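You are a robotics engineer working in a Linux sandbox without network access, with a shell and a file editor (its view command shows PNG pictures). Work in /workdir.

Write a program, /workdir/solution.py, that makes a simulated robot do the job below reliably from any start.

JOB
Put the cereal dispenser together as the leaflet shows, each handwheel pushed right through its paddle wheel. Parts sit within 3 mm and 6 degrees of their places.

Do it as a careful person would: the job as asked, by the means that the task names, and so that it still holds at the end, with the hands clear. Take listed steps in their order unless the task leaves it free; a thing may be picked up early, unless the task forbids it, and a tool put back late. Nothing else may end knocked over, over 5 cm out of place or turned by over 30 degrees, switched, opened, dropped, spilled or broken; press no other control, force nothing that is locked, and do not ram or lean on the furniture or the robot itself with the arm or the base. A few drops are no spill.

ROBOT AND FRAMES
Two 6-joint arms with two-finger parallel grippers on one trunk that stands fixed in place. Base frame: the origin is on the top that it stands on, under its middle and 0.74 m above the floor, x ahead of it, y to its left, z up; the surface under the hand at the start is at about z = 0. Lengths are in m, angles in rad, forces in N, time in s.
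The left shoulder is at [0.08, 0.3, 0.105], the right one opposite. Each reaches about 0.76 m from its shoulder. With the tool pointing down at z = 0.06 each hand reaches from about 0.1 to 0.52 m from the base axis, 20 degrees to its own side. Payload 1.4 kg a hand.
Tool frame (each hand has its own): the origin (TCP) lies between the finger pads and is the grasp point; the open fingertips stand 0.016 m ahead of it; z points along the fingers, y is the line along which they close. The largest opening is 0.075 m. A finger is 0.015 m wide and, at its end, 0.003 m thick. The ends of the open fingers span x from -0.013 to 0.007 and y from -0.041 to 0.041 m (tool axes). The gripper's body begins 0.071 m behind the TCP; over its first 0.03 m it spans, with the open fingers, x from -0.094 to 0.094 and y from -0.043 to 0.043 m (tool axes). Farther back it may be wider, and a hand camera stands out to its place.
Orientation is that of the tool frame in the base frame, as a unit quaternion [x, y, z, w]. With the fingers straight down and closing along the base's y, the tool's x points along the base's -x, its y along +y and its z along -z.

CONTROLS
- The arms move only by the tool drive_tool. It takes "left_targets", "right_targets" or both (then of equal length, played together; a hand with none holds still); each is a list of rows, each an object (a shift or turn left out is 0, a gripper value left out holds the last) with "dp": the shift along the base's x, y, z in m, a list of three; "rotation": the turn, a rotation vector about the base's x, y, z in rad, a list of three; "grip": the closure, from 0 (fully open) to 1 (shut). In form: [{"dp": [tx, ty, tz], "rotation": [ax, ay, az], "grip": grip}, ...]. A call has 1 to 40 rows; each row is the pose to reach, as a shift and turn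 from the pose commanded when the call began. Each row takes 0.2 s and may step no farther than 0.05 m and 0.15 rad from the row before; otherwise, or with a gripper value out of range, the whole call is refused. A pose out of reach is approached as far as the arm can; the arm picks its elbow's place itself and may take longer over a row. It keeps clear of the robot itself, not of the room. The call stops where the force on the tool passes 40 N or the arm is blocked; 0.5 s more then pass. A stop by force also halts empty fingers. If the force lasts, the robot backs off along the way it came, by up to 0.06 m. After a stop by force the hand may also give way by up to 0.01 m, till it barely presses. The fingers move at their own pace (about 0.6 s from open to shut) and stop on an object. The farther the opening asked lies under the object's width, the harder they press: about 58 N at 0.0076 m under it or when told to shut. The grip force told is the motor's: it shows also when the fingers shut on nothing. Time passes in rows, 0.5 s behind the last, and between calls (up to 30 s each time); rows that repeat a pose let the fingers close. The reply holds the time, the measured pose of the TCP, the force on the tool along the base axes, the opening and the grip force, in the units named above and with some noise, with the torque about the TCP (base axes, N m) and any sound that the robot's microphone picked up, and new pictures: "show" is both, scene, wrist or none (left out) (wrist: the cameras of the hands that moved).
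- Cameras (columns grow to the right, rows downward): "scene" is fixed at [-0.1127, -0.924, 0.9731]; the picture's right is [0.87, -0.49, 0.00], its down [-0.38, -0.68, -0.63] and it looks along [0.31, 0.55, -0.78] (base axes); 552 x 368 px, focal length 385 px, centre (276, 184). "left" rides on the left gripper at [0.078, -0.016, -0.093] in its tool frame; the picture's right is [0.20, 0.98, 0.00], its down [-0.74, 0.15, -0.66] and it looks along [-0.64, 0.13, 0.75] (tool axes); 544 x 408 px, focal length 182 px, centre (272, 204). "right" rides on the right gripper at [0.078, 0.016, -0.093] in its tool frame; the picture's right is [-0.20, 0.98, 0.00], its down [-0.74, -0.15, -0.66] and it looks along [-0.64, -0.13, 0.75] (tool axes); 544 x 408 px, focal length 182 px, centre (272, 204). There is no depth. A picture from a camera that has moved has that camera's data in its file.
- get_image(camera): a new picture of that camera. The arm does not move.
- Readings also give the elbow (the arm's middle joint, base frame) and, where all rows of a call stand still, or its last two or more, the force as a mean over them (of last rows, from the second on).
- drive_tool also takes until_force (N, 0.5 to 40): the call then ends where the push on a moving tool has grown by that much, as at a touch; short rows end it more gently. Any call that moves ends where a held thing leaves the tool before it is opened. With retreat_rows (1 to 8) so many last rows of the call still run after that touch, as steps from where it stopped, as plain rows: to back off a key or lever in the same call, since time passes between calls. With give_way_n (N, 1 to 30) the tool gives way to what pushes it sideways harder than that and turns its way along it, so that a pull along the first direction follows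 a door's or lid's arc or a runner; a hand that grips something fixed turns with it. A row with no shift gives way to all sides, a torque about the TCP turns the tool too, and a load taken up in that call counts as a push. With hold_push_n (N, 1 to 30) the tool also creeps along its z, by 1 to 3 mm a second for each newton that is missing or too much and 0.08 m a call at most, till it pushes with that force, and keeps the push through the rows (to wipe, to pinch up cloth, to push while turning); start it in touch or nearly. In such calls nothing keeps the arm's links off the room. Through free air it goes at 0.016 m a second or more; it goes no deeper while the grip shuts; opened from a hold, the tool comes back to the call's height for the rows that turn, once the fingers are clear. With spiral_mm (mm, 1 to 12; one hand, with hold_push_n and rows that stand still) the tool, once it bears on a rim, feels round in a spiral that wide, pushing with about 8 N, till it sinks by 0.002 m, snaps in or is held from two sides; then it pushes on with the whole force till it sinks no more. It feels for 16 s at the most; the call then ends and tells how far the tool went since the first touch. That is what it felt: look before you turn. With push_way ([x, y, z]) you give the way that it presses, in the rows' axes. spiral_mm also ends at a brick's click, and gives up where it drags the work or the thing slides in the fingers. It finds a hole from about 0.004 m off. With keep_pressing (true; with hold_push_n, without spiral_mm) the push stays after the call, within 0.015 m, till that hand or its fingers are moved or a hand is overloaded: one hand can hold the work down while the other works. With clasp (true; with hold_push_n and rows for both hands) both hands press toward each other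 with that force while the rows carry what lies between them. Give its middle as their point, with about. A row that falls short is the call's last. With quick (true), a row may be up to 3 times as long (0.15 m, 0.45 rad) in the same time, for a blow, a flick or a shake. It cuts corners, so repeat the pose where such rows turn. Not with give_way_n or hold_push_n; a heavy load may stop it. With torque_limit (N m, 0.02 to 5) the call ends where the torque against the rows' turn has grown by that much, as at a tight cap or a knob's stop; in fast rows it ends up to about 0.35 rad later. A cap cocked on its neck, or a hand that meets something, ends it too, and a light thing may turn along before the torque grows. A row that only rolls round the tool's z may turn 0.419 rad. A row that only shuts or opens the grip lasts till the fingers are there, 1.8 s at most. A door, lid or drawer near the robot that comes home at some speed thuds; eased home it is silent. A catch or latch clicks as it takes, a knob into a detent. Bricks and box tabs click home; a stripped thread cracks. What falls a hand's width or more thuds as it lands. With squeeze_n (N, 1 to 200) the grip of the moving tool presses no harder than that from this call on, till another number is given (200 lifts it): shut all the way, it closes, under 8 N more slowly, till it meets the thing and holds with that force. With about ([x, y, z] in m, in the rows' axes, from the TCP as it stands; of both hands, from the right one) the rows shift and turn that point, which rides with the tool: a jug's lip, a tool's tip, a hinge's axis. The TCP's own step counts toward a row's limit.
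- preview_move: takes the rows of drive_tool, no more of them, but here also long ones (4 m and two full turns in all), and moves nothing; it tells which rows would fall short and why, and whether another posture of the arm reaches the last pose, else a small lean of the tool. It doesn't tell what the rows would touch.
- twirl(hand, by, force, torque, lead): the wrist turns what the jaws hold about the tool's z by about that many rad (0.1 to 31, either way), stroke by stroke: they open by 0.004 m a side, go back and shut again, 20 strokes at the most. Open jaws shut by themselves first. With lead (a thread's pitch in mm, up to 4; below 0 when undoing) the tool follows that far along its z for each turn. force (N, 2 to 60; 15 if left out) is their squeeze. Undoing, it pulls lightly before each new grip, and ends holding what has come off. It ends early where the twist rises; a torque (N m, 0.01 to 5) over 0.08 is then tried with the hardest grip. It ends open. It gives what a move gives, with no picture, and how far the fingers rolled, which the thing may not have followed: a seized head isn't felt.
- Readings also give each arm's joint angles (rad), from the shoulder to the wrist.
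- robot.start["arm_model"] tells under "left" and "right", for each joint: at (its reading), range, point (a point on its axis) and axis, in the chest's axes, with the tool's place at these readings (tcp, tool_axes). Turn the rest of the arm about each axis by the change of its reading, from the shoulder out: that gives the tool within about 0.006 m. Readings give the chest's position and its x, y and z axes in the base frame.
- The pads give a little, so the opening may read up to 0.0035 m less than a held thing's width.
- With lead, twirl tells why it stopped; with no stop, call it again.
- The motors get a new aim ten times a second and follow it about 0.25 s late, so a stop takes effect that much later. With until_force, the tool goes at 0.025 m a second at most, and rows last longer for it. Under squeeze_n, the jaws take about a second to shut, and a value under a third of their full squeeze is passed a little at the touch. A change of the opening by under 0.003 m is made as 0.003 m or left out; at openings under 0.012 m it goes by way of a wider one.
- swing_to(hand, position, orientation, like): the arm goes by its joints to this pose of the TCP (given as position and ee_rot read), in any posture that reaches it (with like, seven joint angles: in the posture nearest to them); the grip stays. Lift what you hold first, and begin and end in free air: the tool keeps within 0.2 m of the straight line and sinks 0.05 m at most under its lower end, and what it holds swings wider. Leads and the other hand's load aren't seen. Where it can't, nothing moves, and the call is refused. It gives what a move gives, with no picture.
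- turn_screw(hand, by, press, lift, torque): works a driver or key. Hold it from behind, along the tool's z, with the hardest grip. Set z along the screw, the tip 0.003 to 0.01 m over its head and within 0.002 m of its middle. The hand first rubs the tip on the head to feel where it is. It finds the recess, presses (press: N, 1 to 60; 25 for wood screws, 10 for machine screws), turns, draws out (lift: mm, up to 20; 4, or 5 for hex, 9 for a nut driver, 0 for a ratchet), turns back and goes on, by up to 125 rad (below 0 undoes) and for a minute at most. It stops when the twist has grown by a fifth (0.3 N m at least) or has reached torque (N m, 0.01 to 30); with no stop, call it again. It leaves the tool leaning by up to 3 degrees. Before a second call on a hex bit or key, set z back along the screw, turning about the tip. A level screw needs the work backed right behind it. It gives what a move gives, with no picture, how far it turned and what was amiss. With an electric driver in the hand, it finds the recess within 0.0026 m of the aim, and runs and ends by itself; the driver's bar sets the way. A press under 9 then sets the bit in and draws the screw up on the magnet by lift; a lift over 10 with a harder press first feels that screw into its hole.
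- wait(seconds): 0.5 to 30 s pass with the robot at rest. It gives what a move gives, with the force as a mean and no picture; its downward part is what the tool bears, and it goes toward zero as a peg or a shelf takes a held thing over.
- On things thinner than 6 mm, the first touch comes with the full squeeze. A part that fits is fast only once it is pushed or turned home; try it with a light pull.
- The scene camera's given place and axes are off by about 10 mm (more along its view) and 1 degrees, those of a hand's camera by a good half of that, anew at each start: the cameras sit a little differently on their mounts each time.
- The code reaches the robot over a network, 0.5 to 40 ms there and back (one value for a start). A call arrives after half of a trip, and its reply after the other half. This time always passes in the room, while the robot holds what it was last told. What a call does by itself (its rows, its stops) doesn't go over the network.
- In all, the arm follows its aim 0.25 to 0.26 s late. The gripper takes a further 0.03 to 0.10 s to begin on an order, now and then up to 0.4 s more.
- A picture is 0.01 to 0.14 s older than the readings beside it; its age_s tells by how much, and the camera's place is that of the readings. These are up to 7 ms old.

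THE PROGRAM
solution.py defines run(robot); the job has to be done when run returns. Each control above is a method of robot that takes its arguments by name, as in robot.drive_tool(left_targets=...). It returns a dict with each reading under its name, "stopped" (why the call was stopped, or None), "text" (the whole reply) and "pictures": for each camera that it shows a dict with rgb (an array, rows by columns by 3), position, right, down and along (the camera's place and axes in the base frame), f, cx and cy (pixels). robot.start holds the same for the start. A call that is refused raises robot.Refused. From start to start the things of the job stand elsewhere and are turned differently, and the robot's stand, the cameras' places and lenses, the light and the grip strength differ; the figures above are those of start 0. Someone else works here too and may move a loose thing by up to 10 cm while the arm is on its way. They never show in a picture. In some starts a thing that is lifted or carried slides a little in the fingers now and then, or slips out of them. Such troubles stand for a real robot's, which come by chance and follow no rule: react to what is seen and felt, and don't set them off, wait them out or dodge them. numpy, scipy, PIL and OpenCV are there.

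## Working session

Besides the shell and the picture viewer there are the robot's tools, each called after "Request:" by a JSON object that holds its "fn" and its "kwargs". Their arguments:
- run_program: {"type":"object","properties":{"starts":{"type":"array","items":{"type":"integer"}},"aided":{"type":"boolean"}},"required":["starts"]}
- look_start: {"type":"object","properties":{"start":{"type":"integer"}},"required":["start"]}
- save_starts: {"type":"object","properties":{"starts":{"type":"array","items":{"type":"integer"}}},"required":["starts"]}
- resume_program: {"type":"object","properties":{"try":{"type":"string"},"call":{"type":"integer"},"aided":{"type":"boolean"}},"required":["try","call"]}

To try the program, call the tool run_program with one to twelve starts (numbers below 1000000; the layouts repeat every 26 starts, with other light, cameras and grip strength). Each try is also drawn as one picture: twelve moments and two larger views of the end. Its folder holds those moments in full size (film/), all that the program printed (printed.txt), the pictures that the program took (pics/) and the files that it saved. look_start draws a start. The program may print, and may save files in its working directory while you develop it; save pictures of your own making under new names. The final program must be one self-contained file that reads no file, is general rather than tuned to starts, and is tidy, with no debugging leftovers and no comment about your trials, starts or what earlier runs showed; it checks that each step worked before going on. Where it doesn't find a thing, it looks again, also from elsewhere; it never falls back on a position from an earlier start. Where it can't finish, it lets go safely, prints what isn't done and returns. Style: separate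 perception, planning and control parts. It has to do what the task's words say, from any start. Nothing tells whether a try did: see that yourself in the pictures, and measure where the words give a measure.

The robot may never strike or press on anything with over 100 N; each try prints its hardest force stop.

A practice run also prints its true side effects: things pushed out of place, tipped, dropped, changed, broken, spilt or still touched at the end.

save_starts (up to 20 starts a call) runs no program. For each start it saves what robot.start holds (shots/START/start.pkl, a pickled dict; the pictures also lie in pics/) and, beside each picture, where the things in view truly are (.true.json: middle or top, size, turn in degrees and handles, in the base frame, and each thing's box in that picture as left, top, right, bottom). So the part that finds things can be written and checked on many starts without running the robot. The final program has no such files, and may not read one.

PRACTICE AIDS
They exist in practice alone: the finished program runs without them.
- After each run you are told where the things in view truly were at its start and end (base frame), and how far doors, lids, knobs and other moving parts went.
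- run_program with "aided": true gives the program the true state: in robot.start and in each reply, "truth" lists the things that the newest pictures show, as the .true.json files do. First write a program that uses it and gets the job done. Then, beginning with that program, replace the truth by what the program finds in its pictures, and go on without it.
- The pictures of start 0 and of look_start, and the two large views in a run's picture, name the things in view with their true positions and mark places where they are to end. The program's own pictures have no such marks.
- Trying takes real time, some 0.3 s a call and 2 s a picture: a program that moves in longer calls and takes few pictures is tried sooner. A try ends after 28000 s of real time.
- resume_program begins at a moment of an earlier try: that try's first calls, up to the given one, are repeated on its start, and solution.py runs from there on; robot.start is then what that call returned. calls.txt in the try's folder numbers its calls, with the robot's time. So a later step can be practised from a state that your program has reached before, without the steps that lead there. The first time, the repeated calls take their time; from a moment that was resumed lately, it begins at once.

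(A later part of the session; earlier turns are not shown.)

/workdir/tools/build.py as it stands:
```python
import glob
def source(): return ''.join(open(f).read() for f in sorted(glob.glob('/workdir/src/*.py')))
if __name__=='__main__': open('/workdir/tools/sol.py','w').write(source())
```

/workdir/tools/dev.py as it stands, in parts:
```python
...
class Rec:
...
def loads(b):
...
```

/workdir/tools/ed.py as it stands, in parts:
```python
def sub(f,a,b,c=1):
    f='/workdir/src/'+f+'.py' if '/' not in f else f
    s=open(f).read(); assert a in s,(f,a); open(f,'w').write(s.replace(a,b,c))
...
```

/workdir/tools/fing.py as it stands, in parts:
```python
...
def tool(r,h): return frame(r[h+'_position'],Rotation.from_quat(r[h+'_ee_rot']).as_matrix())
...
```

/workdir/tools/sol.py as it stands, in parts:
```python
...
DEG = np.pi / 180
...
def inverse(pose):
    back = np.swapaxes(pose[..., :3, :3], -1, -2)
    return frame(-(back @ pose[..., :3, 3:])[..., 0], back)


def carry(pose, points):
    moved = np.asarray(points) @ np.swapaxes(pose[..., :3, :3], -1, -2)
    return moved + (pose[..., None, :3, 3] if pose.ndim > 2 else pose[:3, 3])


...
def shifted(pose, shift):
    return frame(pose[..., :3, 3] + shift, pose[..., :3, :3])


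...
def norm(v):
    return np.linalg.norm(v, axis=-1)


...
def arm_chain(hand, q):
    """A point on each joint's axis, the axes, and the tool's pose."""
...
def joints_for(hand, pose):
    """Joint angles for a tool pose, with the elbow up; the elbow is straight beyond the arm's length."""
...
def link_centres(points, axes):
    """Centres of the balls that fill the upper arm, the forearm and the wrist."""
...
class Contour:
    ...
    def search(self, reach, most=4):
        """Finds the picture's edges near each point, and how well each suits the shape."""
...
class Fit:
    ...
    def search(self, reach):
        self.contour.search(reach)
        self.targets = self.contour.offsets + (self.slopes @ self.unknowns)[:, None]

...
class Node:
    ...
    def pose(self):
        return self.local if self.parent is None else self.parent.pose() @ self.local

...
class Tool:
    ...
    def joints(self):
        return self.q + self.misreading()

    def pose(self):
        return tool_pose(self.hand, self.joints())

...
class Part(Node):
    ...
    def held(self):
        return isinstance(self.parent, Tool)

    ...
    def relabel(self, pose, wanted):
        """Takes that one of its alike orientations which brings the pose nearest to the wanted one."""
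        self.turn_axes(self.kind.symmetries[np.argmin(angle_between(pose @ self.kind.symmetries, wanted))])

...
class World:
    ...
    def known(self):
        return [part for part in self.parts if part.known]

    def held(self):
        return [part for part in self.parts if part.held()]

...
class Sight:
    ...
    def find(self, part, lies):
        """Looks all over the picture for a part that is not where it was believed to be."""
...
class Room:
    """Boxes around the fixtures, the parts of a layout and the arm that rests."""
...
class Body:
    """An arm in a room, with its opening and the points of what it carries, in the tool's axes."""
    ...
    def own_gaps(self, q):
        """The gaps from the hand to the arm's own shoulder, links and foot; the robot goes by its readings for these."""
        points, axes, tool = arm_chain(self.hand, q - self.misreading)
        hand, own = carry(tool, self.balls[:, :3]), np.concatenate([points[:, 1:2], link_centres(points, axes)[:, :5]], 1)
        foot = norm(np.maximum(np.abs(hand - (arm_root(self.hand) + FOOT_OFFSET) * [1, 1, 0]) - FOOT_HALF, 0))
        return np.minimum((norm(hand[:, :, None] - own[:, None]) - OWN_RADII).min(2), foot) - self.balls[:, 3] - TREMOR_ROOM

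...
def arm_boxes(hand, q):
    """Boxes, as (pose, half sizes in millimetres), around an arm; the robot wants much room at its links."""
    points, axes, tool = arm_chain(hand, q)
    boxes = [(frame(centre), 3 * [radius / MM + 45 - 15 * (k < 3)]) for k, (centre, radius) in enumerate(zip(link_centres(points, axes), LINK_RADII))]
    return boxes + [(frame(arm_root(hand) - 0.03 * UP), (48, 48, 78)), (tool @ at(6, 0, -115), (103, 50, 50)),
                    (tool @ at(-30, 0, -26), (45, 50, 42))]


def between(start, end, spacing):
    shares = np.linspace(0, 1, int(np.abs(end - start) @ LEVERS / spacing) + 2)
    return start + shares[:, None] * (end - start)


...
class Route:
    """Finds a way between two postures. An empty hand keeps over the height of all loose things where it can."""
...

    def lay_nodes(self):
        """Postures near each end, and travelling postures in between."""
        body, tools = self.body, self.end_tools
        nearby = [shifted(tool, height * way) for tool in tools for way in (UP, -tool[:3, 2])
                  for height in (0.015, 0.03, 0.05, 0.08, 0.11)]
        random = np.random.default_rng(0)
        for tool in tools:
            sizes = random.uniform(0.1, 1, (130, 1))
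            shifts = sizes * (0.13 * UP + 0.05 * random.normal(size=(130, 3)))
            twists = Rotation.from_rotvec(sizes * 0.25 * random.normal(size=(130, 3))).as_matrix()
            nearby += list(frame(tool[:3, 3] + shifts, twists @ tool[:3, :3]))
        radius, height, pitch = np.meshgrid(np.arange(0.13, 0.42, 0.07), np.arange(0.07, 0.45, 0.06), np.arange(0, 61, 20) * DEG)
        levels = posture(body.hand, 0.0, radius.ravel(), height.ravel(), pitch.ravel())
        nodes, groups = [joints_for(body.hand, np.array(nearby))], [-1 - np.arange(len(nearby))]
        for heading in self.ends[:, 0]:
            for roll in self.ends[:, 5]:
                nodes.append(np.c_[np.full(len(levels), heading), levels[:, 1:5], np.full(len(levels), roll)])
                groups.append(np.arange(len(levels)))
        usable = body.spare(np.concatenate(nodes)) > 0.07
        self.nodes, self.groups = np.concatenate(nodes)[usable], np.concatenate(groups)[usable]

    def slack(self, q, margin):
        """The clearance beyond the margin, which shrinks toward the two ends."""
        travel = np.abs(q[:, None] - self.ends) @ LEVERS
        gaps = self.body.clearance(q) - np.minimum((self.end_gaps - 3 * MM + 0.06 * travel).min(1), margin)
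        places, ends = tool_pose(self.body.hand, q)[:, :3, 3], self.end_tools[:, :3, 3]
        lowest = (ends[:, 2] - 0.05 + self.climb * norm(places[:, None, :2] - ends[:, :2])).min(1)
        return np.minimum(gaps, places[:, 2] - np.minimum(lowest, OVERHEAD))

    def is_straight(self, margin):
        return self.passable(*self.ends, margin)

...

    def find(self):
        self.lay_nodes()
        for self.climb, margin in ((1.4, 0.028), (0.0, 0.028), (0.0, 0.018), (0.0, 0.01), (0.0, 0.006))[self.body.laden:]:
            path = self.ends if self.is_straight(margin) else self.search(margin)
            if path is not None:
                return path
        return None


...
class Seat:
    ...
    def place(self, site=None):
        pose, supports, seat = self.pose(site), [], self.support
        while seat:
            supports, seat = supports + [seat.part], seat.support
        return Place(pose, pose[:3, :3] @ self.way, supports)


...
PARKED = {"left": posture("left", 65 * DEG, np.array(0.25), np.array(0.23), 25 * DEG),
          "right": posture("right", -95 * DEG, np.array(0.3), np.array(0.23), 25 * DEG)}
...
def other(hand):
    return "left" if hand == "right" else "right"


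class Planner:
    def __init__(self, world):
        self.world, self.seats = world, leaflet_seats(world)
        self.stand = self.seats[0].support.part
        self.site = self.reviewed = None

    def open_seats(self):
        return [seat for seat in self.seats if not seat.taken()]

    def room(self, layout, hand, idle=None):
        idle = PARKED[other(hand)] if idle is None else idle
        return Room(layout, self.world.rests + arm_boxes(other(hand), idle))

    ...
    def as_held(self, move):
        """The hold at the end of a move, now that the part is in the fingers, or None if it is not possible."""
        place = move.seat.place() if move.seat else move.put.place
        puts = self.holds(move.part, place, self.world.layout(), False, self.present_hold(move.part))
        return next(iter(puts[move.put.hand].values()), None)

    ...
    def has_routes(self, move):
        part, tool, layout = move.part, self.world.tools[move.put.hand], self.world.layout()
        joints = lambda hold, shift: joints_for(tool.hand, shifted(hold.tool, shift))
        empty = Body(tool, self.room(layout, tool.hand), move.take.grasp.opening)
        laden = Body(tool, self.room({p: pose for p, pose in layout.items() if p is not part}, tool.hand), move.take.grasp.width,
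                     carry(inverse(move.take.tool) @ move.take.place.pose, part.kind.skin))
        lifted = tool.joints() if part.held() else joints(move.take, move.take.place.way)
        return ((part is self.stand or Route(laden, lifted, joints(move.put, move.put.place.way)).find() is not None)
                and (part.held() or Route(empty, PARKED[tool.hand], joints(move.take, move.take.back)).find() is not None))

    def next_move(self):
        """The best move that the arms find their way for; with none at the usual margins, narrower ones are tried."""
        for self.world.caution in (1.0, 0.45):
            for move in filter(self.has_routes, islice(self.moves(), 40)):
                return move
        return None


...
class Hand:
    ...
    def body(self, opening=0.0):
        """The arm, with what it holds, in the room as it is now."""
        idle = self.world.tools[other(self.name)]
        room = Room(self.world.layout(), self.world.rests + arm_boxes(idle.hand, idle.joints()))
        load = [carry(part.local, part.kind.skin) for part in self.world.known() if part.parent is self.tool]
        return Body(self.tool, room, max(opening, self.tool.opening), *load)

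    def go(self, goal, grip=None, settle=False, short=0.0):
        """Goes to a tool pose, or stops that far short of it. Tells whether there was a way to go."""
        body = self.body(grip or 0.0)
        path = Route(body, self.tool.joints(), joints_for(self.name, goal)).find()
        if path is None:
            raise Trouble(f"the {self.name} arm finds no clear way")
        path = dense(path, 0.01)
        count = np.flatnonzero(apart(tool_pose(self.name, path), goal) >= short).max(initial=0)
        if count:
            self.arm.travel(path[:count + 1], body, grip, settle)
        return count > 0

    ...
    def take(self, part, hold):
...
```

```bash
cd /workdir; cat tools/dev.py; cat tools/devsol.py; cat tools/lg; ls; ls runs 2>/dev/null | tail -5
```

```text
"""Dev harness: exec'd by solution.py. Logs calls, pictures and checkpoints."""
import os
os.environ['OMP_NUM_THREADS']='1'; os.environ['OPENBLAS_NUM_THREADS']='1'
import sys,pickle,time,json,io,types,copy
sys.path.insert(0,'/workdir/tools')
exec(open('/workdir/tools/dbg.py').read())
import sol
class Rec:
    def __init__(s,robot,n=0): s.r=robot; s.n=n; s.start=robot.start; s.Refused=robot.Refused; s.truth={}; s.T=None; s.t=0; s.last=None
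    def __getattr__(s,k):
        if k.startswith('__'): raise AttributeError(k)
        f=getattr(s.r,k)
        def g(**kw):
            r=f(**kw); s.n+=1; s.t=r.get('t',s.t); s.last=r
            if r.get('truth') and r.get('pictures'): s.T=r['truth']
            if k=='drive_tool':
                with open('moves.pkl','ab') as o: pickle.dump((s.n,kw,{a:b for a,b in r.items() if a not in('pictures','truth')}),o)
                if r['stopped'] or 'short' in r['text'] or 'sound' in r['text'].lower(): log('  TEXT',r['stopped'],' | '.join([l for l in r['text'].split('\n') if not l.startswith(('left_','right_','chest','t:','truth','left joints','right joints'))][:3]))
            return r
        return g
REC=None
World.caution=1.0; Part.sightings=Part.credit=Part.holes_seen=Part.times_moved=0; Part.fallen=False; Part.grasp=None; Grasp.margins=1.0
def log(*a):
    with open('log.txt','a') as o: print('%3d %5.0f'%(REC.n,REC.t),*a,file=o)
class P(pickle.Pickler):
    def persistent_id(s,o):
        if isinstance(o,Rec): return 'robot'
        if isinstance(o,Kind): return 'kind:'+KN[id(o)]
KN={}
KINDS={}
def kinds():
    if not KINDS:
        KINDS.update({'stand':stand_kind(),'tray':tray_kind(),'bridge':bridge_kind(),'chute':chute_kind(),'paddle wheel':paddle_kind(),'hopper':hopper_kind()})
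        for c in('orange','green'): KINDS[c+' handwheel']=handwheel_kind(c); KINDS[c+' lid']=lid_kind(c)
    return KINDS
class U(pickle.Unpickler):
    def persistent_load(s,p): return REC if p=='robot' else kinds()[p[5:]]
def dumps(o,world):
    KN.update({id(p.kind):p.name for p in world.parts}); b=io.BytesIO(); P(b).dump(o); return b.getvalue()
def loads(b):
    o=U(io.BytesIO(b)).load()
    if isinstance(o,tuple): o[0].__dict__.setdefault('bare_spots',[])
    if isinstance(o,Job):
        o.world.setbacks=[x if isinstance(x,tuple) else (x,1.8) for x in o.world.__dict__.get('setbacks',[])]
        if hasattr(o,'arms'):
            o.hands={}
            for n,a in o.__dict__.pop('arms').items():
                h=o.hands[n]=Hand.__new__(Hand); h.__dict__.update(world=o.world,eyes=o.eyes,name=n,arm=a,tool=a.tool,gripped=None); a.__dict__.setdefault('vigour',np.ones(6))
        if o.planner:
            o.world.__dict__.setdefault('bare_spots',[])
            for a,b in zip(o.planner.seats,leaflet_seats(o.world)): a.__dict__.update({k:v for k,v in b.__dict__.items() if k not in("part","support") and not(k=='sound' and hasattr(a,k))})
    return o
def checkpoint(job,tag=''):
    for h in job.hands.values(): h.arm.reply={k:v for k,v in h.arm.reply.items() if k!='pictures'}
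    v=job.eyes.views; job.eyes.views={}
    open('cp_%d.pkl'%REC.n,'wb').write(dumps(job,job.world)); log('CHECKPOINT',tag); job.eyes.views=v
def short(p): return ''.join(w[:2] for w in p.name.split())
def true_of(p,W):
    T=getattr(REC,'T',None)
    if not T: return None
    REC.truth.update({t['name']:t for t in T if 'stand' in t['name']}); st=REC.truth.get('dispenser stand'); c=[t for t in T if TN.get(t['name'])==p.name]
    if not c or not st: return None
    S=frame((*st['centre'][:2],0),rot_z(st['yaw']*DEG)); m=carry(inverse(W.named('stand')[0].pose()),p.middle())
    t=min(c,key=lambda t:norm(carry(inverse(S),np.array(t['centre']))-m))
    return carry(inverse(S),np.array(t['centre'])),t,st,m
def truth(p,W):
    r=true_of(p,W)
    if r is None: return ''
    x,t,st,m=r
    return 'T %s yaw %d tilt %d z %s bel %s st %s'%((x/MM).round(1),t['yaw']-st['yaw'],t['tilt'],t['foot_top_z'],((m-x)/MM).round(0),st['centre'][:2])
def wrap(cls,name,after=None,before=None):
    f=getattr(cls,name)
    def g(self,*a,**k):
        if before: before(self,*a,**k)
        r=f(self,*a,**k)
        if after: after(self,r,*a,**k)
        return r
    setattr(cls,name,g)
class Enough(Exception): pass
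sol.print=lambda *a,**k: None if str(a[0]).startswith('Trying') else print(*a,**k)
def hook(steps):
    study=Eyes.study
    def study2(self,camera,picture,watched=()):
        T=getattr(REC,'T',None) if REC.n else REC.start.get('truth')
        with open('look_%d_%s.pkl'%(REC.n,camera),'wb') as o: o.write(dumps((self.world,camera,{**picture,'rgb':cv2.imencode('.png',picture['rgb'])[1]},list(watched),T),self.world))
        t=time.time(); tried={}; fol=Sight.follow; known=set(self.world.known())
        def fol2(s,part,w):
            f=fol(s,part,w); tried[part]=f; return f
        Sight.follow=fol2
        try: s=study(self,camera,picture,watched)
        finally: Sight.follow=fol
        out=''
        for p in self.world.parts:
            f=s.fits.get(p) or tried.get(p)
            if f is not None and (p in watched or f is not tried.get(p) or (p not in s.fits and p.misses)):
                out+=' %s%s %.2f/%d'%('!' if p not in s.fits else '+' if f is not tried.get(p) else '',short(p),f.support,f.size)
            if self.robot is not None and self.world.rests and (p in known)!=p.known: log('FOUND' if p.known else 'LOST',p.name,camera,(p.middle()/MM).round(),truth(p,self.world))
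        log(' look',camera,out)
        return s
    Eyes.study=study2
    def gl(self,r,targets,*a,**k):
        e=offset(targets[-1],self.tool.pose()); R=targets[-1][:3,:3]
        log('  glide err',(R@e[:3]/MM).round(1),(R@e[3:]/DEG).round(1),'F',self.reply[self.hand+'_contact_force'])
    wrap(Arm,'glide',gl); wrap(Arm,'haul',gl)
    wrap(Arm,'grip',lambda self,r,o:log('  grip %.0f -> %.1f'%(o/MM,self.tool.opening/MM)))
    wrap(Seat,'misfit',lambda self,r,gap:log('   misfit@%.0f %.1f %.1f'%(gap/MM,r[0]/MM,r[1]/MM),(offset(self.pose_at(gap),self.part.pose())/spread(1,1)).round(1)))
    wrap(Arm,'sweep',lambda self,r,p:log('  circle',len(p),'F',self.reply[self.hand+'_contact_force']))
    wrap(Job,'verify',None,lambda self,seat,shown:log('  verify',short(seat.part),shown,'%.2f'%seat.fault()))
    def done(self,r,m):
        p=m.part; log('  DONE',p.name,(offset(m.seat.local,p.local)/spread(1,1)).round(1) if m.seat and p.parent else '',truth(p,self.world))
    def mv(self,m):
        REC.move=m; log('MOVE',m.part.name,m.take.hand,'%.1f'%m.cost,'seat' if m.seat else m.put.place.pose[:2,3],joints_for(m.take.hand,m.take.tool)/DEG//1,joints_for(m.put.hand,m.put.tool)/DEG//1,'plan %.0fs'%(time.process_time()-REC.t0))
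    wrap(Job,'carry_out',done,mv)
    def st(self):
        checkpoint(self); REC.t0=time.process_time(); REC.steps=getattr(REC,'steps',0)+1 if 'steps' in REC.__dict__ else 1
        if REC.steps>steps: raise Enough()
    wrap(Job,'step',None,st)
    def rec(self):
        m=REC.__dict__.get('move'); log('TROUBLE',sys.exc_info()[1],truth(m.part,self.world) if m else '')
    wrap(Job,'recover',None,rec)
def dev_run(robot,resume=None,steps=99):
    global REC
    hook(steps); REC=Rec(robot,resume[1] if resume else 0)
    if resume:
        job=loads(open(min(glob.glob('/workdir/runs/%s*/cp_%d.pkl'%resume),key=len),'rb').read()); Job.survey=lambda s:None
        job.eyes.views={h:View(pickle.load(open('/workdir/shots/0/start.pkl','rb'))['pictures'][h]) for h in SIDES}
    else: job=Job(REC)
    try:
        try: job.assemble(); log('FINISHED')
        except (DeadEnd,Trouble,robot.Refused) as r: log('STOPPING',r)
        job.finish(); job.eyes.look('scene')
        for s in job.planner.seats if job.planner else ():
            r=true_of(s.part,job.world)
            if r is not None:
                want=carry(s.pose(at()),s.part.kind.middle); log('END',short(s.part),((r[0]-want)/MM).round(1),'yaw',(r[1]['yaw']-r[2]['yaw']+45)%90-45,'tilt',r[1]['tilt'],'bel %.2f'%(s.fault() if s.taken() else 9))
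    except Enough: pass
exec(open('/workdir/tools/dev.py').read())
def run(robot): dev_run(robot)
#!/bin/bash
# lg [run] [from] : compact log
d=$(ls -d /workdir/runs/${1:-}* | head -1); [ -z "$1" ] && d=$(ls -d /workdir/runs/* | tail -1)
echo $d; awk -v a=${2:-0} -v b=${3:-99999} '$1>=a && $1<=b' $d/log.txt | grep -v -E "${X:-glide err|CHECKPOINT|plan 0}" | sed 's/np.float64//g;s/  */ /g' | cut -c1-${W:-150} | head -${N:-70}
old
pics
runs
shots
solution.py
src
start0
tools
view
053_start284
053_start285
053_start286
053_start287
053_start288
```

```bash
cd /workdir; export OMP_NUM_THREADS=1 OPENBLAS_NUM_THREADS=1; tools/lg 053_start271 165 190; cat > tools/t271.py <<'E'
exec(open('/workdir/tools/dev.py').read())
class R: 
    start={}; Refused=Exception
REC=Rec(R())
job=loads(open('/workdir/runs/053_start271/cp_181.pkl','rb').read())
W,Pn=job.world,job.planner
m=Pn.next_move(); print(m.part.name,m.put.hand,m.seat, W.caution)
h=job.hands[m.put.hand]; part=m.part
print('idle',W.tools['left'].joints()/DEG, PARKED['left']/DEG)
put=Pn.as_held(m); print(put.cost)
part.relabel(put.tool @ part.local, put.place.pose)
goal=shifted(put.place.pose,put.place.way)@inverse(part.local)
print(joints_for('right',goal)/DEG, joints_for('right',shifted(m.put.tool,m.put.place.way))/DEG, h.tool.joints()/DEG)
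b=h.body()
r=Route(b,h.tool.joints(),joints_for('right',goal)); print(r.end_gaps, r.find())
layout=W.layout(); tool=h.tool
laden = Body(tool, Pn.room({p: pose for p, pose in layout.items() if p is not part}, tool.hand), m.take.grasp.width, carry(inverse(m.take.tool) @ m.take.place.pose, part.kind.skin))
r=Route(laden,h.tool.joints(),joints_for('right',goal)); print(r.end_gaps, r.find())
print(tool.opening,m.take.grasp.width, [p.name for p in layout])
E
python3 tools/t271.py
```

```text
/workdir/runs/053_start271
167 315 grip 49 -> 49.5
169 317 look left br 0.54/540
169 317 DONE bridge T [-295.4 -177.8 6. ] yaw 75 tilt 0 z [0.0, 0.012] bel [-1. -0. -0.] st [0.291, -0.191]
169 317 MOVE bridge right 3.1 seat [ 87. 32. 85. 64. 109. 97.] [ 22. -4. 106. 71. 70. -72.] plan 1s
172 333 look right br 0.62/395
174 338 look right br 0.64/497
176 344 grip 0 -> 35.4
178 348 look right br 0.66/440
178 348 TROUBLE the right arm finds no clear way T [-293.4 -177.9 26. ] yaw 75 tilt 1 z [0.019, 0.034] bel [-1. -1. 1.] st [0.291, -0.191]
179 348 look right br 0.66/440
180 348 look right br 0.66/440
181 348 look scene 
181 348 MOVE bridge right 2.6 seat [ 86. 32. 80. 70. 109. 98.] [ 22. -4. 106. 70. 71. -71.] plan 1s
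181 348 TROUBLE the right arm finds no clear way T [-293.4 -177.9 27. ] yaw 75 tilt 1 z [0.019, 0.034] bel [-1. -1. -0.] st [0.291, -0.191]
182 348 look right br 0.66/440
183 348 look right br 0.66/440
184 348 look scene 
184 348 MOVE bridge right 4.4 seat [ 86. 32. 80. 70. 109. 98.] [ 22. -4. 106. 70. 71. -71.] plan 1s
184 348 TROUBLE the right arm finds no clear way T [-293.4 -177.9 27. ] yaw 75 tilt 1 z [0.02, 0.034] bel [-1. -1. -0.] st [0.291, -0.191]
185 348 look right br 0.66/440
186 348 look right br 0.66/440
187 348 look scene 
187 348 MOVE bridge right 6.6 [ 0.1 -0.6] [ 86. 32. 80. 70. 109. 98.] [-84. 3. 126. 31. 82. -22.] plan 2s
187 348 TROUBLE the right arm finds no clear way T [-293.4 -177.9 27. ] yaw 75 tilt 1 z [0.02, 0.034] bel [-1. -1. 0.] st [0.291, -0.191]
188 348 look right br 0.66/440
189 348 look right br 0.66/440
190 348 look scene 
190 348 MOVE bridge right 6.9 [ 0.14 -0.64] [ 86. 32. 80. 70. 109. 98.] [-79. 14. 112. 39. 75. -47.] plan 3s
190 348 TROUBLE the right arm finds no clear way T [-293.4 -177.9 27. ] yaw 75 tilt 1 z [0.02, 0.034] bel [-1. -1. 0.] st [0.291, -0.191]
bridge right <sol.Seat object at 0x7fce115e25d0> 1.0
idle [-65.53 -14.13  92.37  75.53  89.42  -0.44] [-65.   -13.41  92.7   75.71  90.     0.  ]
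2.6499490021520318
[ 22.66  -3.48  99.66  77.13  71.14 -70.18] [ 22.66  -3.48  99.66  77.13  71.14 -70.18] [ 86.73  32.96  80.41  70.74 109.78  98.16]
[0.01 0.01] None
[0.01 0.01] [[ 1.51  0.58  1.4   1.23  1.92  1.71]
 [ 1.51  0.54  1.42  1.23  1.93  1.7 ]
 [ 1.39  0.35  1.56  1.12  1.95  1.65]
 [ 1.51  0.13  1.42  1.24  1.57  1.71]
 [ 0.4   0.13  1.42  1.24  1.57  1.71]
 [ 0.4  -0.06  1.74  1.35  1.24 -1.22]]
0.0354 0.036000000000000004 ['stand', 'tray', 'chute', 'paddle wheel', 'hopper', 'orange handwheel', 'orange lid', 'chute', 'paddle wheel', 'hopper', 'green handwheel', 'green lid']
```

```bash
cd /workdir; export OMP_NUM_THREADS=1 OPENBLAS_NUM_THREADS=1; cat >> tools/t271.py <<'E'
import time
for name,body in (('real',b),('plan',laden)):
    r=Route(body,h.tool.joints(),joints_for('right',goal)); r.lay_nodes(); print(name,r.end_gaps/MM, len(r.nodes))
    for margin in (0.028,0.018,0.01,0.006):
        r.climb=0
        for pat in (120,600):
            t=time.time(); p=r.search(margin,pat); print(' ',margin,pat,(r.slack(r.nodes,margin)>=0).sum(),None if p is None else len(p),'%.1fs'%(time.time()-t))
q=h.tool.joints()[None]
print('own',b.own_gaps(q).min()/MM)
pts,axes,T=arm_chain('right',q); hand=carry(T,b.balls[:,:3])[0]
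for k in range(len(b.room.centres)):
    loc=(hand-b.room.centres[k])@b.room.axes[k]; d=norm(np.maximum(np.abs(loc)-b.room.halves[k],0))-b.balls[:,3]
    lc=link_centres(pts,axes)[0]; loc=(lc-b.room.centres[k])@b.room.axes[k]; d2=norm(np.maximum(np.abs(loc)-b.room.halves[k],0))-LINK_RADII
    if min(d.min(),d2.min())<0.04: print(k,b.room.owners[k] and b.room.owners[k].name,(b.room.centres[k]/MM).round(),(d.min()/MM).round(1),(d2.min()/MM).round(1))
print(T[0,:3,3])
E
python3 tools/t271.py | tail -32
```

```text
real [13.68  8.3 ] 357
  0.028 120 101 None 0.2s
  0.028 600 101 None 0.2s
  0.018 120 116 None 0.2s
  0.018 600 116 None 0.2s
  0.01 120 151 None 0.2s
  0.01 600 151 None 0.2s
  0.006 120 173 None 0.3s
  0.006 600 173 None 0.3s
plan [13.68  8.3 ] 357
  0.028 120 102 None 0.3s
  0.028 600 102 None 0.3s
  0.018 120 117 None 0.2s
  0.018 600 117 None 0.2s
  0.01 120 151 None 0.2s
  0.01 600 151 None 0.2s
  0.006 120 179 6 0.3s
  0.006 600 179 6 0.3s
own 180.17098107253656
0 None [ 0.  0. 55.] 20.0 81.5
7 None [ 60. 301. 182.] 71.2 30.5
8 None [ 54. 287. 241.] 82.9 19.0
9 None [ 48. 274. 300.] 78.7 13.7
10 None [ 42. 260. 361.] 71.8 20.9
31 chute [194.  -7.  41.] 26.3 165.7
33 chute [142.  10.  41.] 15.3 133.0
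34 chute [177.  28.  41.] 13.7 133.0
35 chute [168.   2.   8.] 22.3 181.4
36 paddle wheel [280.  24.  19.] 23.8 214.3
37 paddle wheel [280.  24.  19.] 28.3 228.3
43 orange handwheel [181. 168.  17.] 30.2 157.0
[0.1  0.1  0.04]
```

```bash
cd /workdir; export OMP_NUM_THREADS=1 OPENBLAS_NUM_THREADS=1; cp -r src old/src053; cat tools/ed.py; cat > /tmp/e.py <<'E'
exec(open('/workdir/tools/ed.py').read())
sub('j_room','''    def lay_nodes(self):
        """Postures near each end, and travelling postures in between."""''','''    def lay_nodes(self, random):
        """Postures near each end, and travelling postures in between."""''')
sub('j_room','''        random = np.random.default_rng(0)
        for tool in tools:''','''        for tool in tools:''')
sub('j_room','''    def find(self):
        self.lay_nodes()
        for self.climb, margin in ((1.4, 0.028), (0.0, 0.028), (0.0, 0.018), (0.0, 0.01), (0.0, 0.006))[self.body.laden:]:
            path = self.ends if self.is_straight(margin) else self.search(margin)
            if path is not None:
                return path
        return None''','''    def find(self, rounds=1):
        """The way with the widest margin, or None. Each further round lays other nodes and asks for a little less."""
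        random = np.random.default_rng(0)
        for least in np.linspace(0.006, 0.003, rounds):
            self.lay_nodes(random)
            for self.climb, margin in ((1.4, 0.028), (0.0, 0.028), (0.0, 0.018), (0.0, 0.01), (0.0, least))[self.body.laden:]:
                path = self.ends if self.is_straight(margin) else self.search(margin)
                if path is not None:
                    return path
        return None''')
sub('k_plan','''class Planner:
''','''def present_body(world, hand, opening=0.0):
    """An arm, with what it holds, in the room as it is now."""
    tool, idle = world.tools[hand], world.tools[other(hand)]
    room = Room(world.layout(), world.rests + arm_boxes(idle.hand, idle.joints()))
    load = [carry(part.local, part.kind.skin) for part in world.known() if part.parent is tool]
    return Body(tool, room, max(opening, tool.opening), *load)


class Planner:
''')
sub('k_plan','''        empty = Body(tool, self.room(layout, tool.hand), move.take.grasp.opening)
''','''        goal = joints(move.put, move.put.place.way)
        if part.held():
            return Route(present_body(self.world, tool.hand), tool.joints(), goal).find() is not None
        empty = Body(tool, self.room(layout, tool.hand), move.take.grasp.opening)
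''')
sub('k_plan','''        lifted = tool.joints() if part.held() else joints(move.take, move.take.place.way)
        return ((part is self.stand or Route(laden, lifted, joints(move.put, move.put.place.way)).find() is not None)
                and (part.held() or Route(empty, PARKED[tool.hand], joints(move.take, move.take.back)).find() is not None))''','''        return ((part is self.stand or Route(laden, joints(move.take, move.take.place.way), goal).find() is not None)
                and Route(empty, PARKED[tool.hand], joints(move.take, move.take.back)).find() is not None)''')
sub('k_plan','''    def room(self, layout, hand, idle=None):
        idle = PARKED[other(hand)] if idle is None else idle
        return Room(layout, self.world.rests + arm_boxes(other(hand), idle))''','''    def room(self, layout, hand):
        return Room(layout, self.world.rests + arm_boxes(other(hand), PARKED[other(hand)]))''')
sub('n_handle','''        """The arm, with what it holds, in the room as it is now."""
        idle = self.world.tools[other(self.name)]
        room = Room(self.world.layout(), self.world.rests + arm_boxes(idle.hand, idle.joints()))
        load = [carry(part.local, part.kind.skin) for part in self.world.known() if part.parent is self.tool]
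        return Body(self.tool, room, max(opening, self.tool.opening), *load)
''','''        return present_body(self.world, self.name, opening)
''')
sub('n_handle','joints_for(self.name, goal)).find()','joints_for(self.name, goal)).find(rounds=4)')
E
python3 /tmp/e.py; grep -n "self.room(\|\.room(" src/*.py | head; python3 tools/build.py; cat > tools/t271.py <<'E'
exec(open('/workdir/tools/dev.py').read())
class R: 
    start={}; Refused=Exception
REC=Rec(R())
job=loads(open('/workdir/runs/053_start271/cp_181.pkl','rb').read())
W,Pn=job.world,job.planner
h=job.hands['right']
goal=np.array([ 22.66 , -3.48 , 99.66 , 77.13 , 71.14 ,-70.18])*DEG
for r in (1,2,4):
    t=time.time(); p=Route(h.body(),h.tool.joints(),goal).find(r); print(r,None if p is None else (p/DEG).round(), time.time()-t)
m=Pn.next_move(); print(m.part.name,m.put.hand,m.seat,m.put.place.pose[:3,3], W.caution)
E
python3 tools/t271.py
```

```text
def sub(f,a,b,c=1):
    f='/workdir/src/'+f+'.py' if '/' not in f else f
    s=open(f).read(); assert a in s,(f,a); open(f,'w').write(s.replace(a,b,c))
def cut(f,a,b,new):
    """replace from the start of a up to (not including) b"""
    f='/workdir/src/'+f+'.py'; s=open(f).read(); i=s.index(a); j=s.index(b,i+1) if b else len(s); open(f,'w').write(s[:i]+new+s[j:])
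src/k_plan.py:221:        return {hand: holds(self.world, hand, part, place, self.room({**layout, part: place.pose}, hand),
src/k_plan.py:394:            holds(self.world, hold.hand, move.part, hold.place, self.room({**layout, move.part: hold.place.pose}, hold.hand),
src/k_plan.py:445:        empty = Body(tool, self.room(layout, tool.hand), move.take.grasp.opening)
src/k_plan.py:446:        laden = Body(tool, self.room({p: pose for p, pose in layout.items() if p is not part}, tool.hand), move.take.grasp.width,
1 None 0.8666641712188721
2 [[ 87.  33.  80.  71. 110.  98.]
 [ 91.  28.  87.  66. 114. 103.]
 [ 87.   4. 106.  30.  90.  98.]
 [ 25.  -2.  92.  79.  76. -64.]
 [ 23.  -3. 100.  77.  71. -70.]] 1.4695398807525635
4 [[ 87.  33.  80.  71. 110.  98.]
 [ 85.  26.  86.  66. 109.  95.]
 [ 87.   6.  97.  57.  90.  98.]
 [ 23.   8.  81.  71.  90.  98.]
 [ 23.  -3. 100.  77.  71. -70.]] 2.782707929611206Traceback (most recent call last):
  File "/workdir/tools/t271.py", line 11, in <module>
    m=Pn.next_move(); print(m.part.name,m.put.hand,m.seat,m.put.place.pose[:3,3], W.caution)
                            ^^^^^^
AttributeError: 'NoneType' object has no attribute 'part'
```

```bash
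cd /workdir; export OMP_NUM_THREADS=1 OPENBLAS_NUM_THREADS=1; cat > /tmp/e.py <<'E'
exec(open('/workdir/tools/ed.py').read())
sub('j_room','def find(self, rounds=1):','def find(self, rounds=4):')
sub('n_handle','.find(rounds=4)','.find()')
sub('k_plan','''        return ((part is self.stand or Route(laden, joints(move.take, move.take.place.way), goal).find() is not None)
                and Route(empty, PARKED[tool.hand], joints(move.take, move.take.back)).find() is not None)''','''        return ((part is self.stand or Route(laden, joints(move.take, move.take.place.way), goal).find(rounds=1) is not None)
                and Route(empty, PARKED[tool.hand], joints(move.take, move.take.back)).find(rounds=1) is not None)''')
E
python3 /tmp/e.py; python3 tools/build.py; python3 tools/t271.py | tail -1; cat tools/hw.py; python3 tools/hw.py 053_start284; python3 tools/hw.py 053_start286
```

```text
bridge right <sol.Seat object at 0x7fae5469a350> [ 0.3  -0.18  0.12] 1.0
"""hw.py run : true handwheel y against its chute over the calls"""
import sys,pickle,glob,re,numpy as np
for d in sorted(glob.glob('/workdir/runs/%s*'%sys.argv[1])):
    class U(pickle.Unpickler):
        def persistent_load(s,p): return None
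        def find_class(s,m,n):
            if m.startswith(('numpy','builtins','copyreg','collections')): return super().find_class(m,n)
            return type(n,(),{})
    moves={int(l.split()[0]):l.split('MOVE')[1].split('[')[0].strip()[:14] for l in open(d+'/log.txt') if 'MOVE' in l}
    out={'orange':[],'green':[]}
    for f in sorted(glob.glob(d+'/look_*.pkl'),key=lambda f:int(f.split('_')[-2])):
        n=int(f.split('_')[-2])
        if n<200: continue
        T=U(open(f,'rb')).load()[-1] or []
        for c in out:
            h=[t for t in T if t['name']==c+' handwheel' and abs(t['centre'][2]-.157)<.002]
            if not h: continue
            ch=[t for t in T if 'chute' in t['name'] and np.hypot(*(np.array(t['centre'])-h[0]['centre'])[:2])<.02]
            if ch:
                a=np.radians(ch[0]['yaw']); v=(np.array(h[0]['centre'])-ch[0]['centre'])[:2]*1000
                y=round(abs(v@[-np.sin(a),np.cos(a)])-10.3,1)
                if not out[c] or abs(out[c][-1][1]-y)>.5: out[c].append((n,y))
    print(d.split('/')[-1],' '.join('%d:%s'%(k,v[:8]) for k,v in moves.items() if k>250))
    for c in out: print('   ',c,' '.join('%d:%.1f'%x for x in out[c]))
053_start284 255:paddle w 284:hopper r 302:paddle w 329:orange h 364:green ha 402:hopper r 438:hopper r 446:hopper r 480:orange l 513:green li 570:orange h
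    orange 364:-0.3 391:0.7 429:3.7 435:2.7 591:-0.3 600:0.7
    green 393:-0.3 429:1.7 470:0.7
053_start286 271:orange h 305:green ha 341:hopper r 404:hopper r 438:orange l 481:green li 525:orange h
    orange 296:0.7 341:-0.3 373:6.7 385:5.7 394:6.7 396:5.7 401:6.7 430:5.7 554:-0.3
    green 332:0.7 341:-0.3 385:1.7
```

```bash
cd /workdir; X="CHECKPOINT|plan 0" N=120 W=170 tools/lg 053_start286 330 404; ls runs/053_start286 | grep look_3[4-9]
```

```text
/workdir/runs/053_start286
330 655 look right grha 0.42/51
330 655 misfit@54 0.9 0.1 [-0.6 -0.1 0.4 -0. 0. 0.3]
331 663 glide err [-1.5 -0.1 0.5] [0. 0.2 0.1] F [-1.4, 0.2, -0.1]
331 663 misfit@0 0.2 -0.9 [ 0. 1. 0.3 -0.2 0. 0.1]
332 663 look right grha 0.44/44
332 663 misfit@0 0.3 -0.7 [ 0.2 0.7 0.3 -0.1 -0.1 -0.1]
332 663 misfit@0 0.3 -0.7 [ 0.2 0.7 0.3 -0.1 -0.1 -0.1]
334 665 grip 47 -> 47.4
335 668 glide err [1.5 0.2 1.9] [ 0.1 -0.2 0.1] F [0.5, -1.7, 0.0]
336 669 grip 9 -> 8.5
337 673 glide err [-9.2 0.1 -0.1] [-0. 1.7 0.1] F [-2.3, -0.1, -0.4]
338 674 glide err [ 0.6 -0.6 -1.2] [0.2 0.1 0.2] F [0.5, -0.3, 0.1]
339 675 grip 47 -> 47.4
340 678 glide err [ 0.8 0.6 -0.1] [ 0.1 -0.4 0. ] F [-0.2, -0.8, -0.4]
341 678 look right grha 0.67/51
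341 678 verify grha True 0.21
341 678 DONE green handwheel [ 0. -0.6 -0.3 0.1 -5. -0. ] T [ 60. -9. 157.] yaw 0 tilt 91 z [0.135, 0.179] bel [ 1. -2. 0.] st [0.299, -0.223]
343 684 look right ho 0.46/346
345 688 look right ho 0.64/468
346 690 glide err [ 0.1 0.4 -3.4] [ 0.5 -0.1 0.1] F [-0.4, 1.1, -1.9]
347 690 look right ho 0.64/451
348 694 glide err [-0.2 0.7 4.7] [-0.6 0.2 0.1] F [-0.9, 0.6, -0.8]
349 698 glide err [ 0.8 -0.1 -0.9] [-0.1 0. -0.1] F [0.4, 1.6, -1.1]
350 698 grip 0 -> 2.6
351 701 glide err [-1. 1.5 -5.4] [ 1. 0.3 -0.1] F [-0.5, -1.5, -1.1]
352 701 look right ho 0.57/141
354 708 look scene 
355 708 look right !st 0.00/0 ho 0.69/140
357 710 look right !st 0.00/0 ho 0.64/141
359 716 glide err [-0.3 -1.3 -0.1] [-0.6 0.3 0. ] F [1.1, 0.7, -1.3]
359 716 misfit@10 2.8 -0.4 [ 2.6 -1. -0.7 -0.3 -0.6 0. ]
360 719 glide err [ 0.7 -0.7 -0.3] [-0.3 0.1 -0.1] F [0.6, -0.5, -1.9]
360 719 misfit@10 1.6 -0.5 [ 1.4 0.6 -0.6 -0.1 -0.3 -0.1]
361 721 glide err [ 0.2 0.7 -1.4] [ 0.1 -0.2 -0.2] F [-0.4, -0.4, -2.7]
361 721 misfit@10 1.3 -1.2 [-0.9 0.7 -1.3 0.2 0.1 -0.2]
362 724 glide err [-0.2 0.4 1.1] [ 0. -0.2 -0.1] F [-0.9, 0.1, -3.2]
362 724 misfit@11 0.5 1.2 [-0.4 0.2 1.1 0.2 0. -0.1]
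363 724 look right ho 0.64/141
363 724 misfit@11 1.1 0.4 [ 0.6 -0.9 0.4 -0. -0.2 -0.1]
364 727 glide err [-0.2 -1.1 1.8] [ 0.4 -0.2 -0.3] F [0.4, 0.5, -1.4]
364 727 misfit@2 2.6 2.3 [ 0.3 2.5 2.1 0.2 0.4 -0.3]
365 730 circle 11 F [0.2, -2.3, -2.8]
365 730 misfit@2 3.2 2.2 [-1.7 2.1 2. 0.5 0.5 0.8]
366 735 circle 17 F [1.4, -1.0, -1.9]
366 735 misfit@2 3.2 2.5 [-0.6 3. 2.3 0.4 0.4 0.2]
367 740 circle 22 F [0.4, 0.3, -0.5]
368 740 look right !pawh 0.33/223 ho 0.64/139
368 740 misfit@2 2.8 2.8 [ 0.1 2.5 2.7 -0.1 0.3 -0.5]
369 743 glide err [ 0.6 -0.6 5.8] [ 0.9 -1. -0.3] F [-0.7, -0.8, 1.8]
369 743 misfit@0 3.3 4.6 [-1.1 2.9 4.2 1. 0.9 -0.2]
370 746 circle 11 F [-0.8, -1.5, -0.7]
370 746 misfit@0 4.9 4.9 [-3.2 3.1 4.3 1.2 0.9 0.7]
371 751 circle 17 F [1.1, -2.0, -0.3]
371 751 misfit@0 6.6 5.7 [-4.6 4.4 4.9 1.4 1.8 0.3]
372 756 circle 22 F [0.3, 0.5, 2.2]
373 756 look right ho 0.66/140
373 756 misfit@0 5.9 5.4 [-4.4 3.3 4.9 0.6 1.5 -0.6]
373 756 misfit@0 5.9 5.4 [-4.4 3.3 4.9 0.6 1.5 -0.6]
374 758 glide err [ 0. -1.4 -1.7] [-0.2 0.2 -0.1] F [0.4, 1.0, -2.4]
375 761 glide err [-0.6 -0.8 -0.2] [ 0.5 0. -0.2] F [-0.6, -1.2, -4.6]
375 761 misfit@10 0.8 0.4 [-0.3 -0.5 0.2 -0. 0.5 -0.2]
376 761 look right !pawh 0.32/196 ho 0.65/140
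376 761 misfit@10 1.2 0.3 [-0.3 -1.2 0.2 -0.2 0.3 0.1]
377 764 glide err [-0.4 -0.2 -0.3] [-0.1 0.1 0.2] F [0.8, 0.3, -2.9]
377 764 misfit@10 1.0 -0.3 [ 0.4 -0.7 -0.4 -0.1 -0.1 0.2]
378 764 look right ho 0.66/138
378 764 misfit@10 1.7 -0.8 [ 0.6 -1.4 -0.9 -0.3 -0.2 0.2]
379 767 glide err [0.8 0.5 0.4] [-0.1 -0. 0.1] F [0.5, 0.2, -1.2]
379 767 misfit@10 0.8 0.3 [-0.2 0.7 0.3 0. -0.1 0.1]
380 767 look right ho 0.66/138
380 767 misfit@10 0.5 0.5 [ 0.1 0.4 0.4 -0. -0.2 0.1]
381 770 glide err [-2.3 -0.6 3.6] [ 0.3 -0.4 0. ] F [-0.5, -0.3, 1.9]
381 770 misfit@2 2.9 4.0 [0.2 2.9 3.9 0.4 0.3 0. ]
382 773 circle 11 F [-0.3, -1.9, -2.3]
382 773 misfit@2 4.0 2.5 [-1.4 3. 2.4 0.2 0.3 1. ]
383 777 circle 17 F [-0.9, -1.8, -2.7]
383 777 misfit@2 4.3 3.1 [-1.7 3.6 2.9 0.3 0.7 0.5]
384 783 circle 22 F [-0.1, 3.0, 1.7]
385 783 look right ho 0.66/139
385 783 misfit@2 6.1 3.2 [-1. 5.8 3. 0.3 0.3 -0.5]
385 783 misfit@0 6.1 5.2 [-1. 5.8 5. 0.3 0.3 -0.5]
386 785 glide err [-0.8 -0.5 -2.3] [-0.2 0.5 -0. ] F [-1.2, -0.3, -0.2]
387 788 glide err [ 2. 0.2 -1.1] [-0.3 0.2 -0.3] F [0.8, 1.4, -0.9]
387 788 misfit@10 2.2 -1.2 [ 0.3 1.9 -1.3 -0.2 -0.3 -0.3]
388 790 glide err [-0.2 0.6 -0.1] [-0. -0.1 0. ] F [0.5, 0.0, -1.5]
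388 790 misfit@10 0.5 -0.1 [-0.5 -0. -0.1 0.1 -0. 0. ]
389 790 look right ho 0.65/138
389 790 misfit@10 0.3 0.1 [ 0.1 -0.3 0. 0. -0.2 -0. ]
390 793 glide err [-0.6 -1.5 2.1] [-0.1 -0.2 0. ] F [1.9, 0.7, 2.4]
390 793 misfit@2 0.5 2.2 [-0.3 0.3 2.1 0.2 -0.1 0. ]
391 796 circle 11 F [0.6, -2.1, -1.8]
391 796 misfit@2 2.2 1.8 [-1.8 -0.1 1.7 0.3 0.2 0.6]
392 801 circle 17 F [-0.5, -0.3, -2.4]
392 801 misfit@2 0.9 1.3 [-0.6 -0.5 1.2 0.3 0. 0.2]
393 806 circle 22 F [0.8, 2.4, -0.5]
394 806 look right ho 0.67/138
394 806 misfit@2 0.7 -0.4 [-0.2 -0.4 -0.5 -0.1 -0.4 -0.5]
395 809 glide err [-0.4 -0.3 1.9] [ 0.4 -0.2 -0.2] F [-0.1, 0.7, -1.7]
395 809 misfit@0 0.6 -0.2 [-0.5 0.2 -0.3 0.2 0.4 -0.2]
396 809 look right ho 0.67/138
396 809 misfit@0 0.5 -0.3 [ 0.1 0.3 -0.4 0.2 0.3 -0.3]
396 809 misfit@0 0.5 -0.3 [ 0.1 0.3 -0.4 0.2 0.3 -0.3]
397 812 glide err [-0.6 -0.9 0.6] [ 0.2 -0.2 0. ] F [-1.1, -0.9, -3.6]
399 813 grip 15 -> 14.4
400 816 glide err [3.7 1.8 8.2] [ 1.7 -2.1 -0.2] F [-2.0, -0.1, -4.5]
401 816 look right ho 0.59/486
401 816 misfit@0 0.6 -0.1 [ 0.1 0. -0.1 0. 0. -0.8]
401 816 verify ho True 0.13
401 816 misfit@0 0.6 -0.1 [ 0.1 0. -0.1 0. 0. -0.8]
404 829 look left ho 0.53/205
404 829 misfit@0 0.8 -0.2 [ 0.3 -0.2 -0.2 -0. -0. -0.7]
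404 829 misfit@0 0.8 -0.2 [ 0.3 -0.2 -0.2 -0. -0. -0.7]
404 829 DONE hopper [ 0.3 -0.2 -0.2 -0. -0. -0.7] T [-59. 1. 231.] yaw 270 tilt 0 z [0.166, 0.296] bel [ 0. -1. 1.] st [0.299, -0.223]
look_341_right.pkl
look_343_right.pkl
look_345_right.pkl
look_347_right.pkl
look_352_right.pkl
look_354_scene.pkl
look_355_right.pkl
look_357_right.pkl
look_363_right.pkl
look_368_right.pkl
look_36_right.pkl
look_373_right.pkl
look_376_right.pkl
look_378_right.pkl
look_380_right.pkl
look_385_right.pkl
look_389_right.pkl
look_38_right.pkl
look_394_right.pkl
look_396_right.pkl
```

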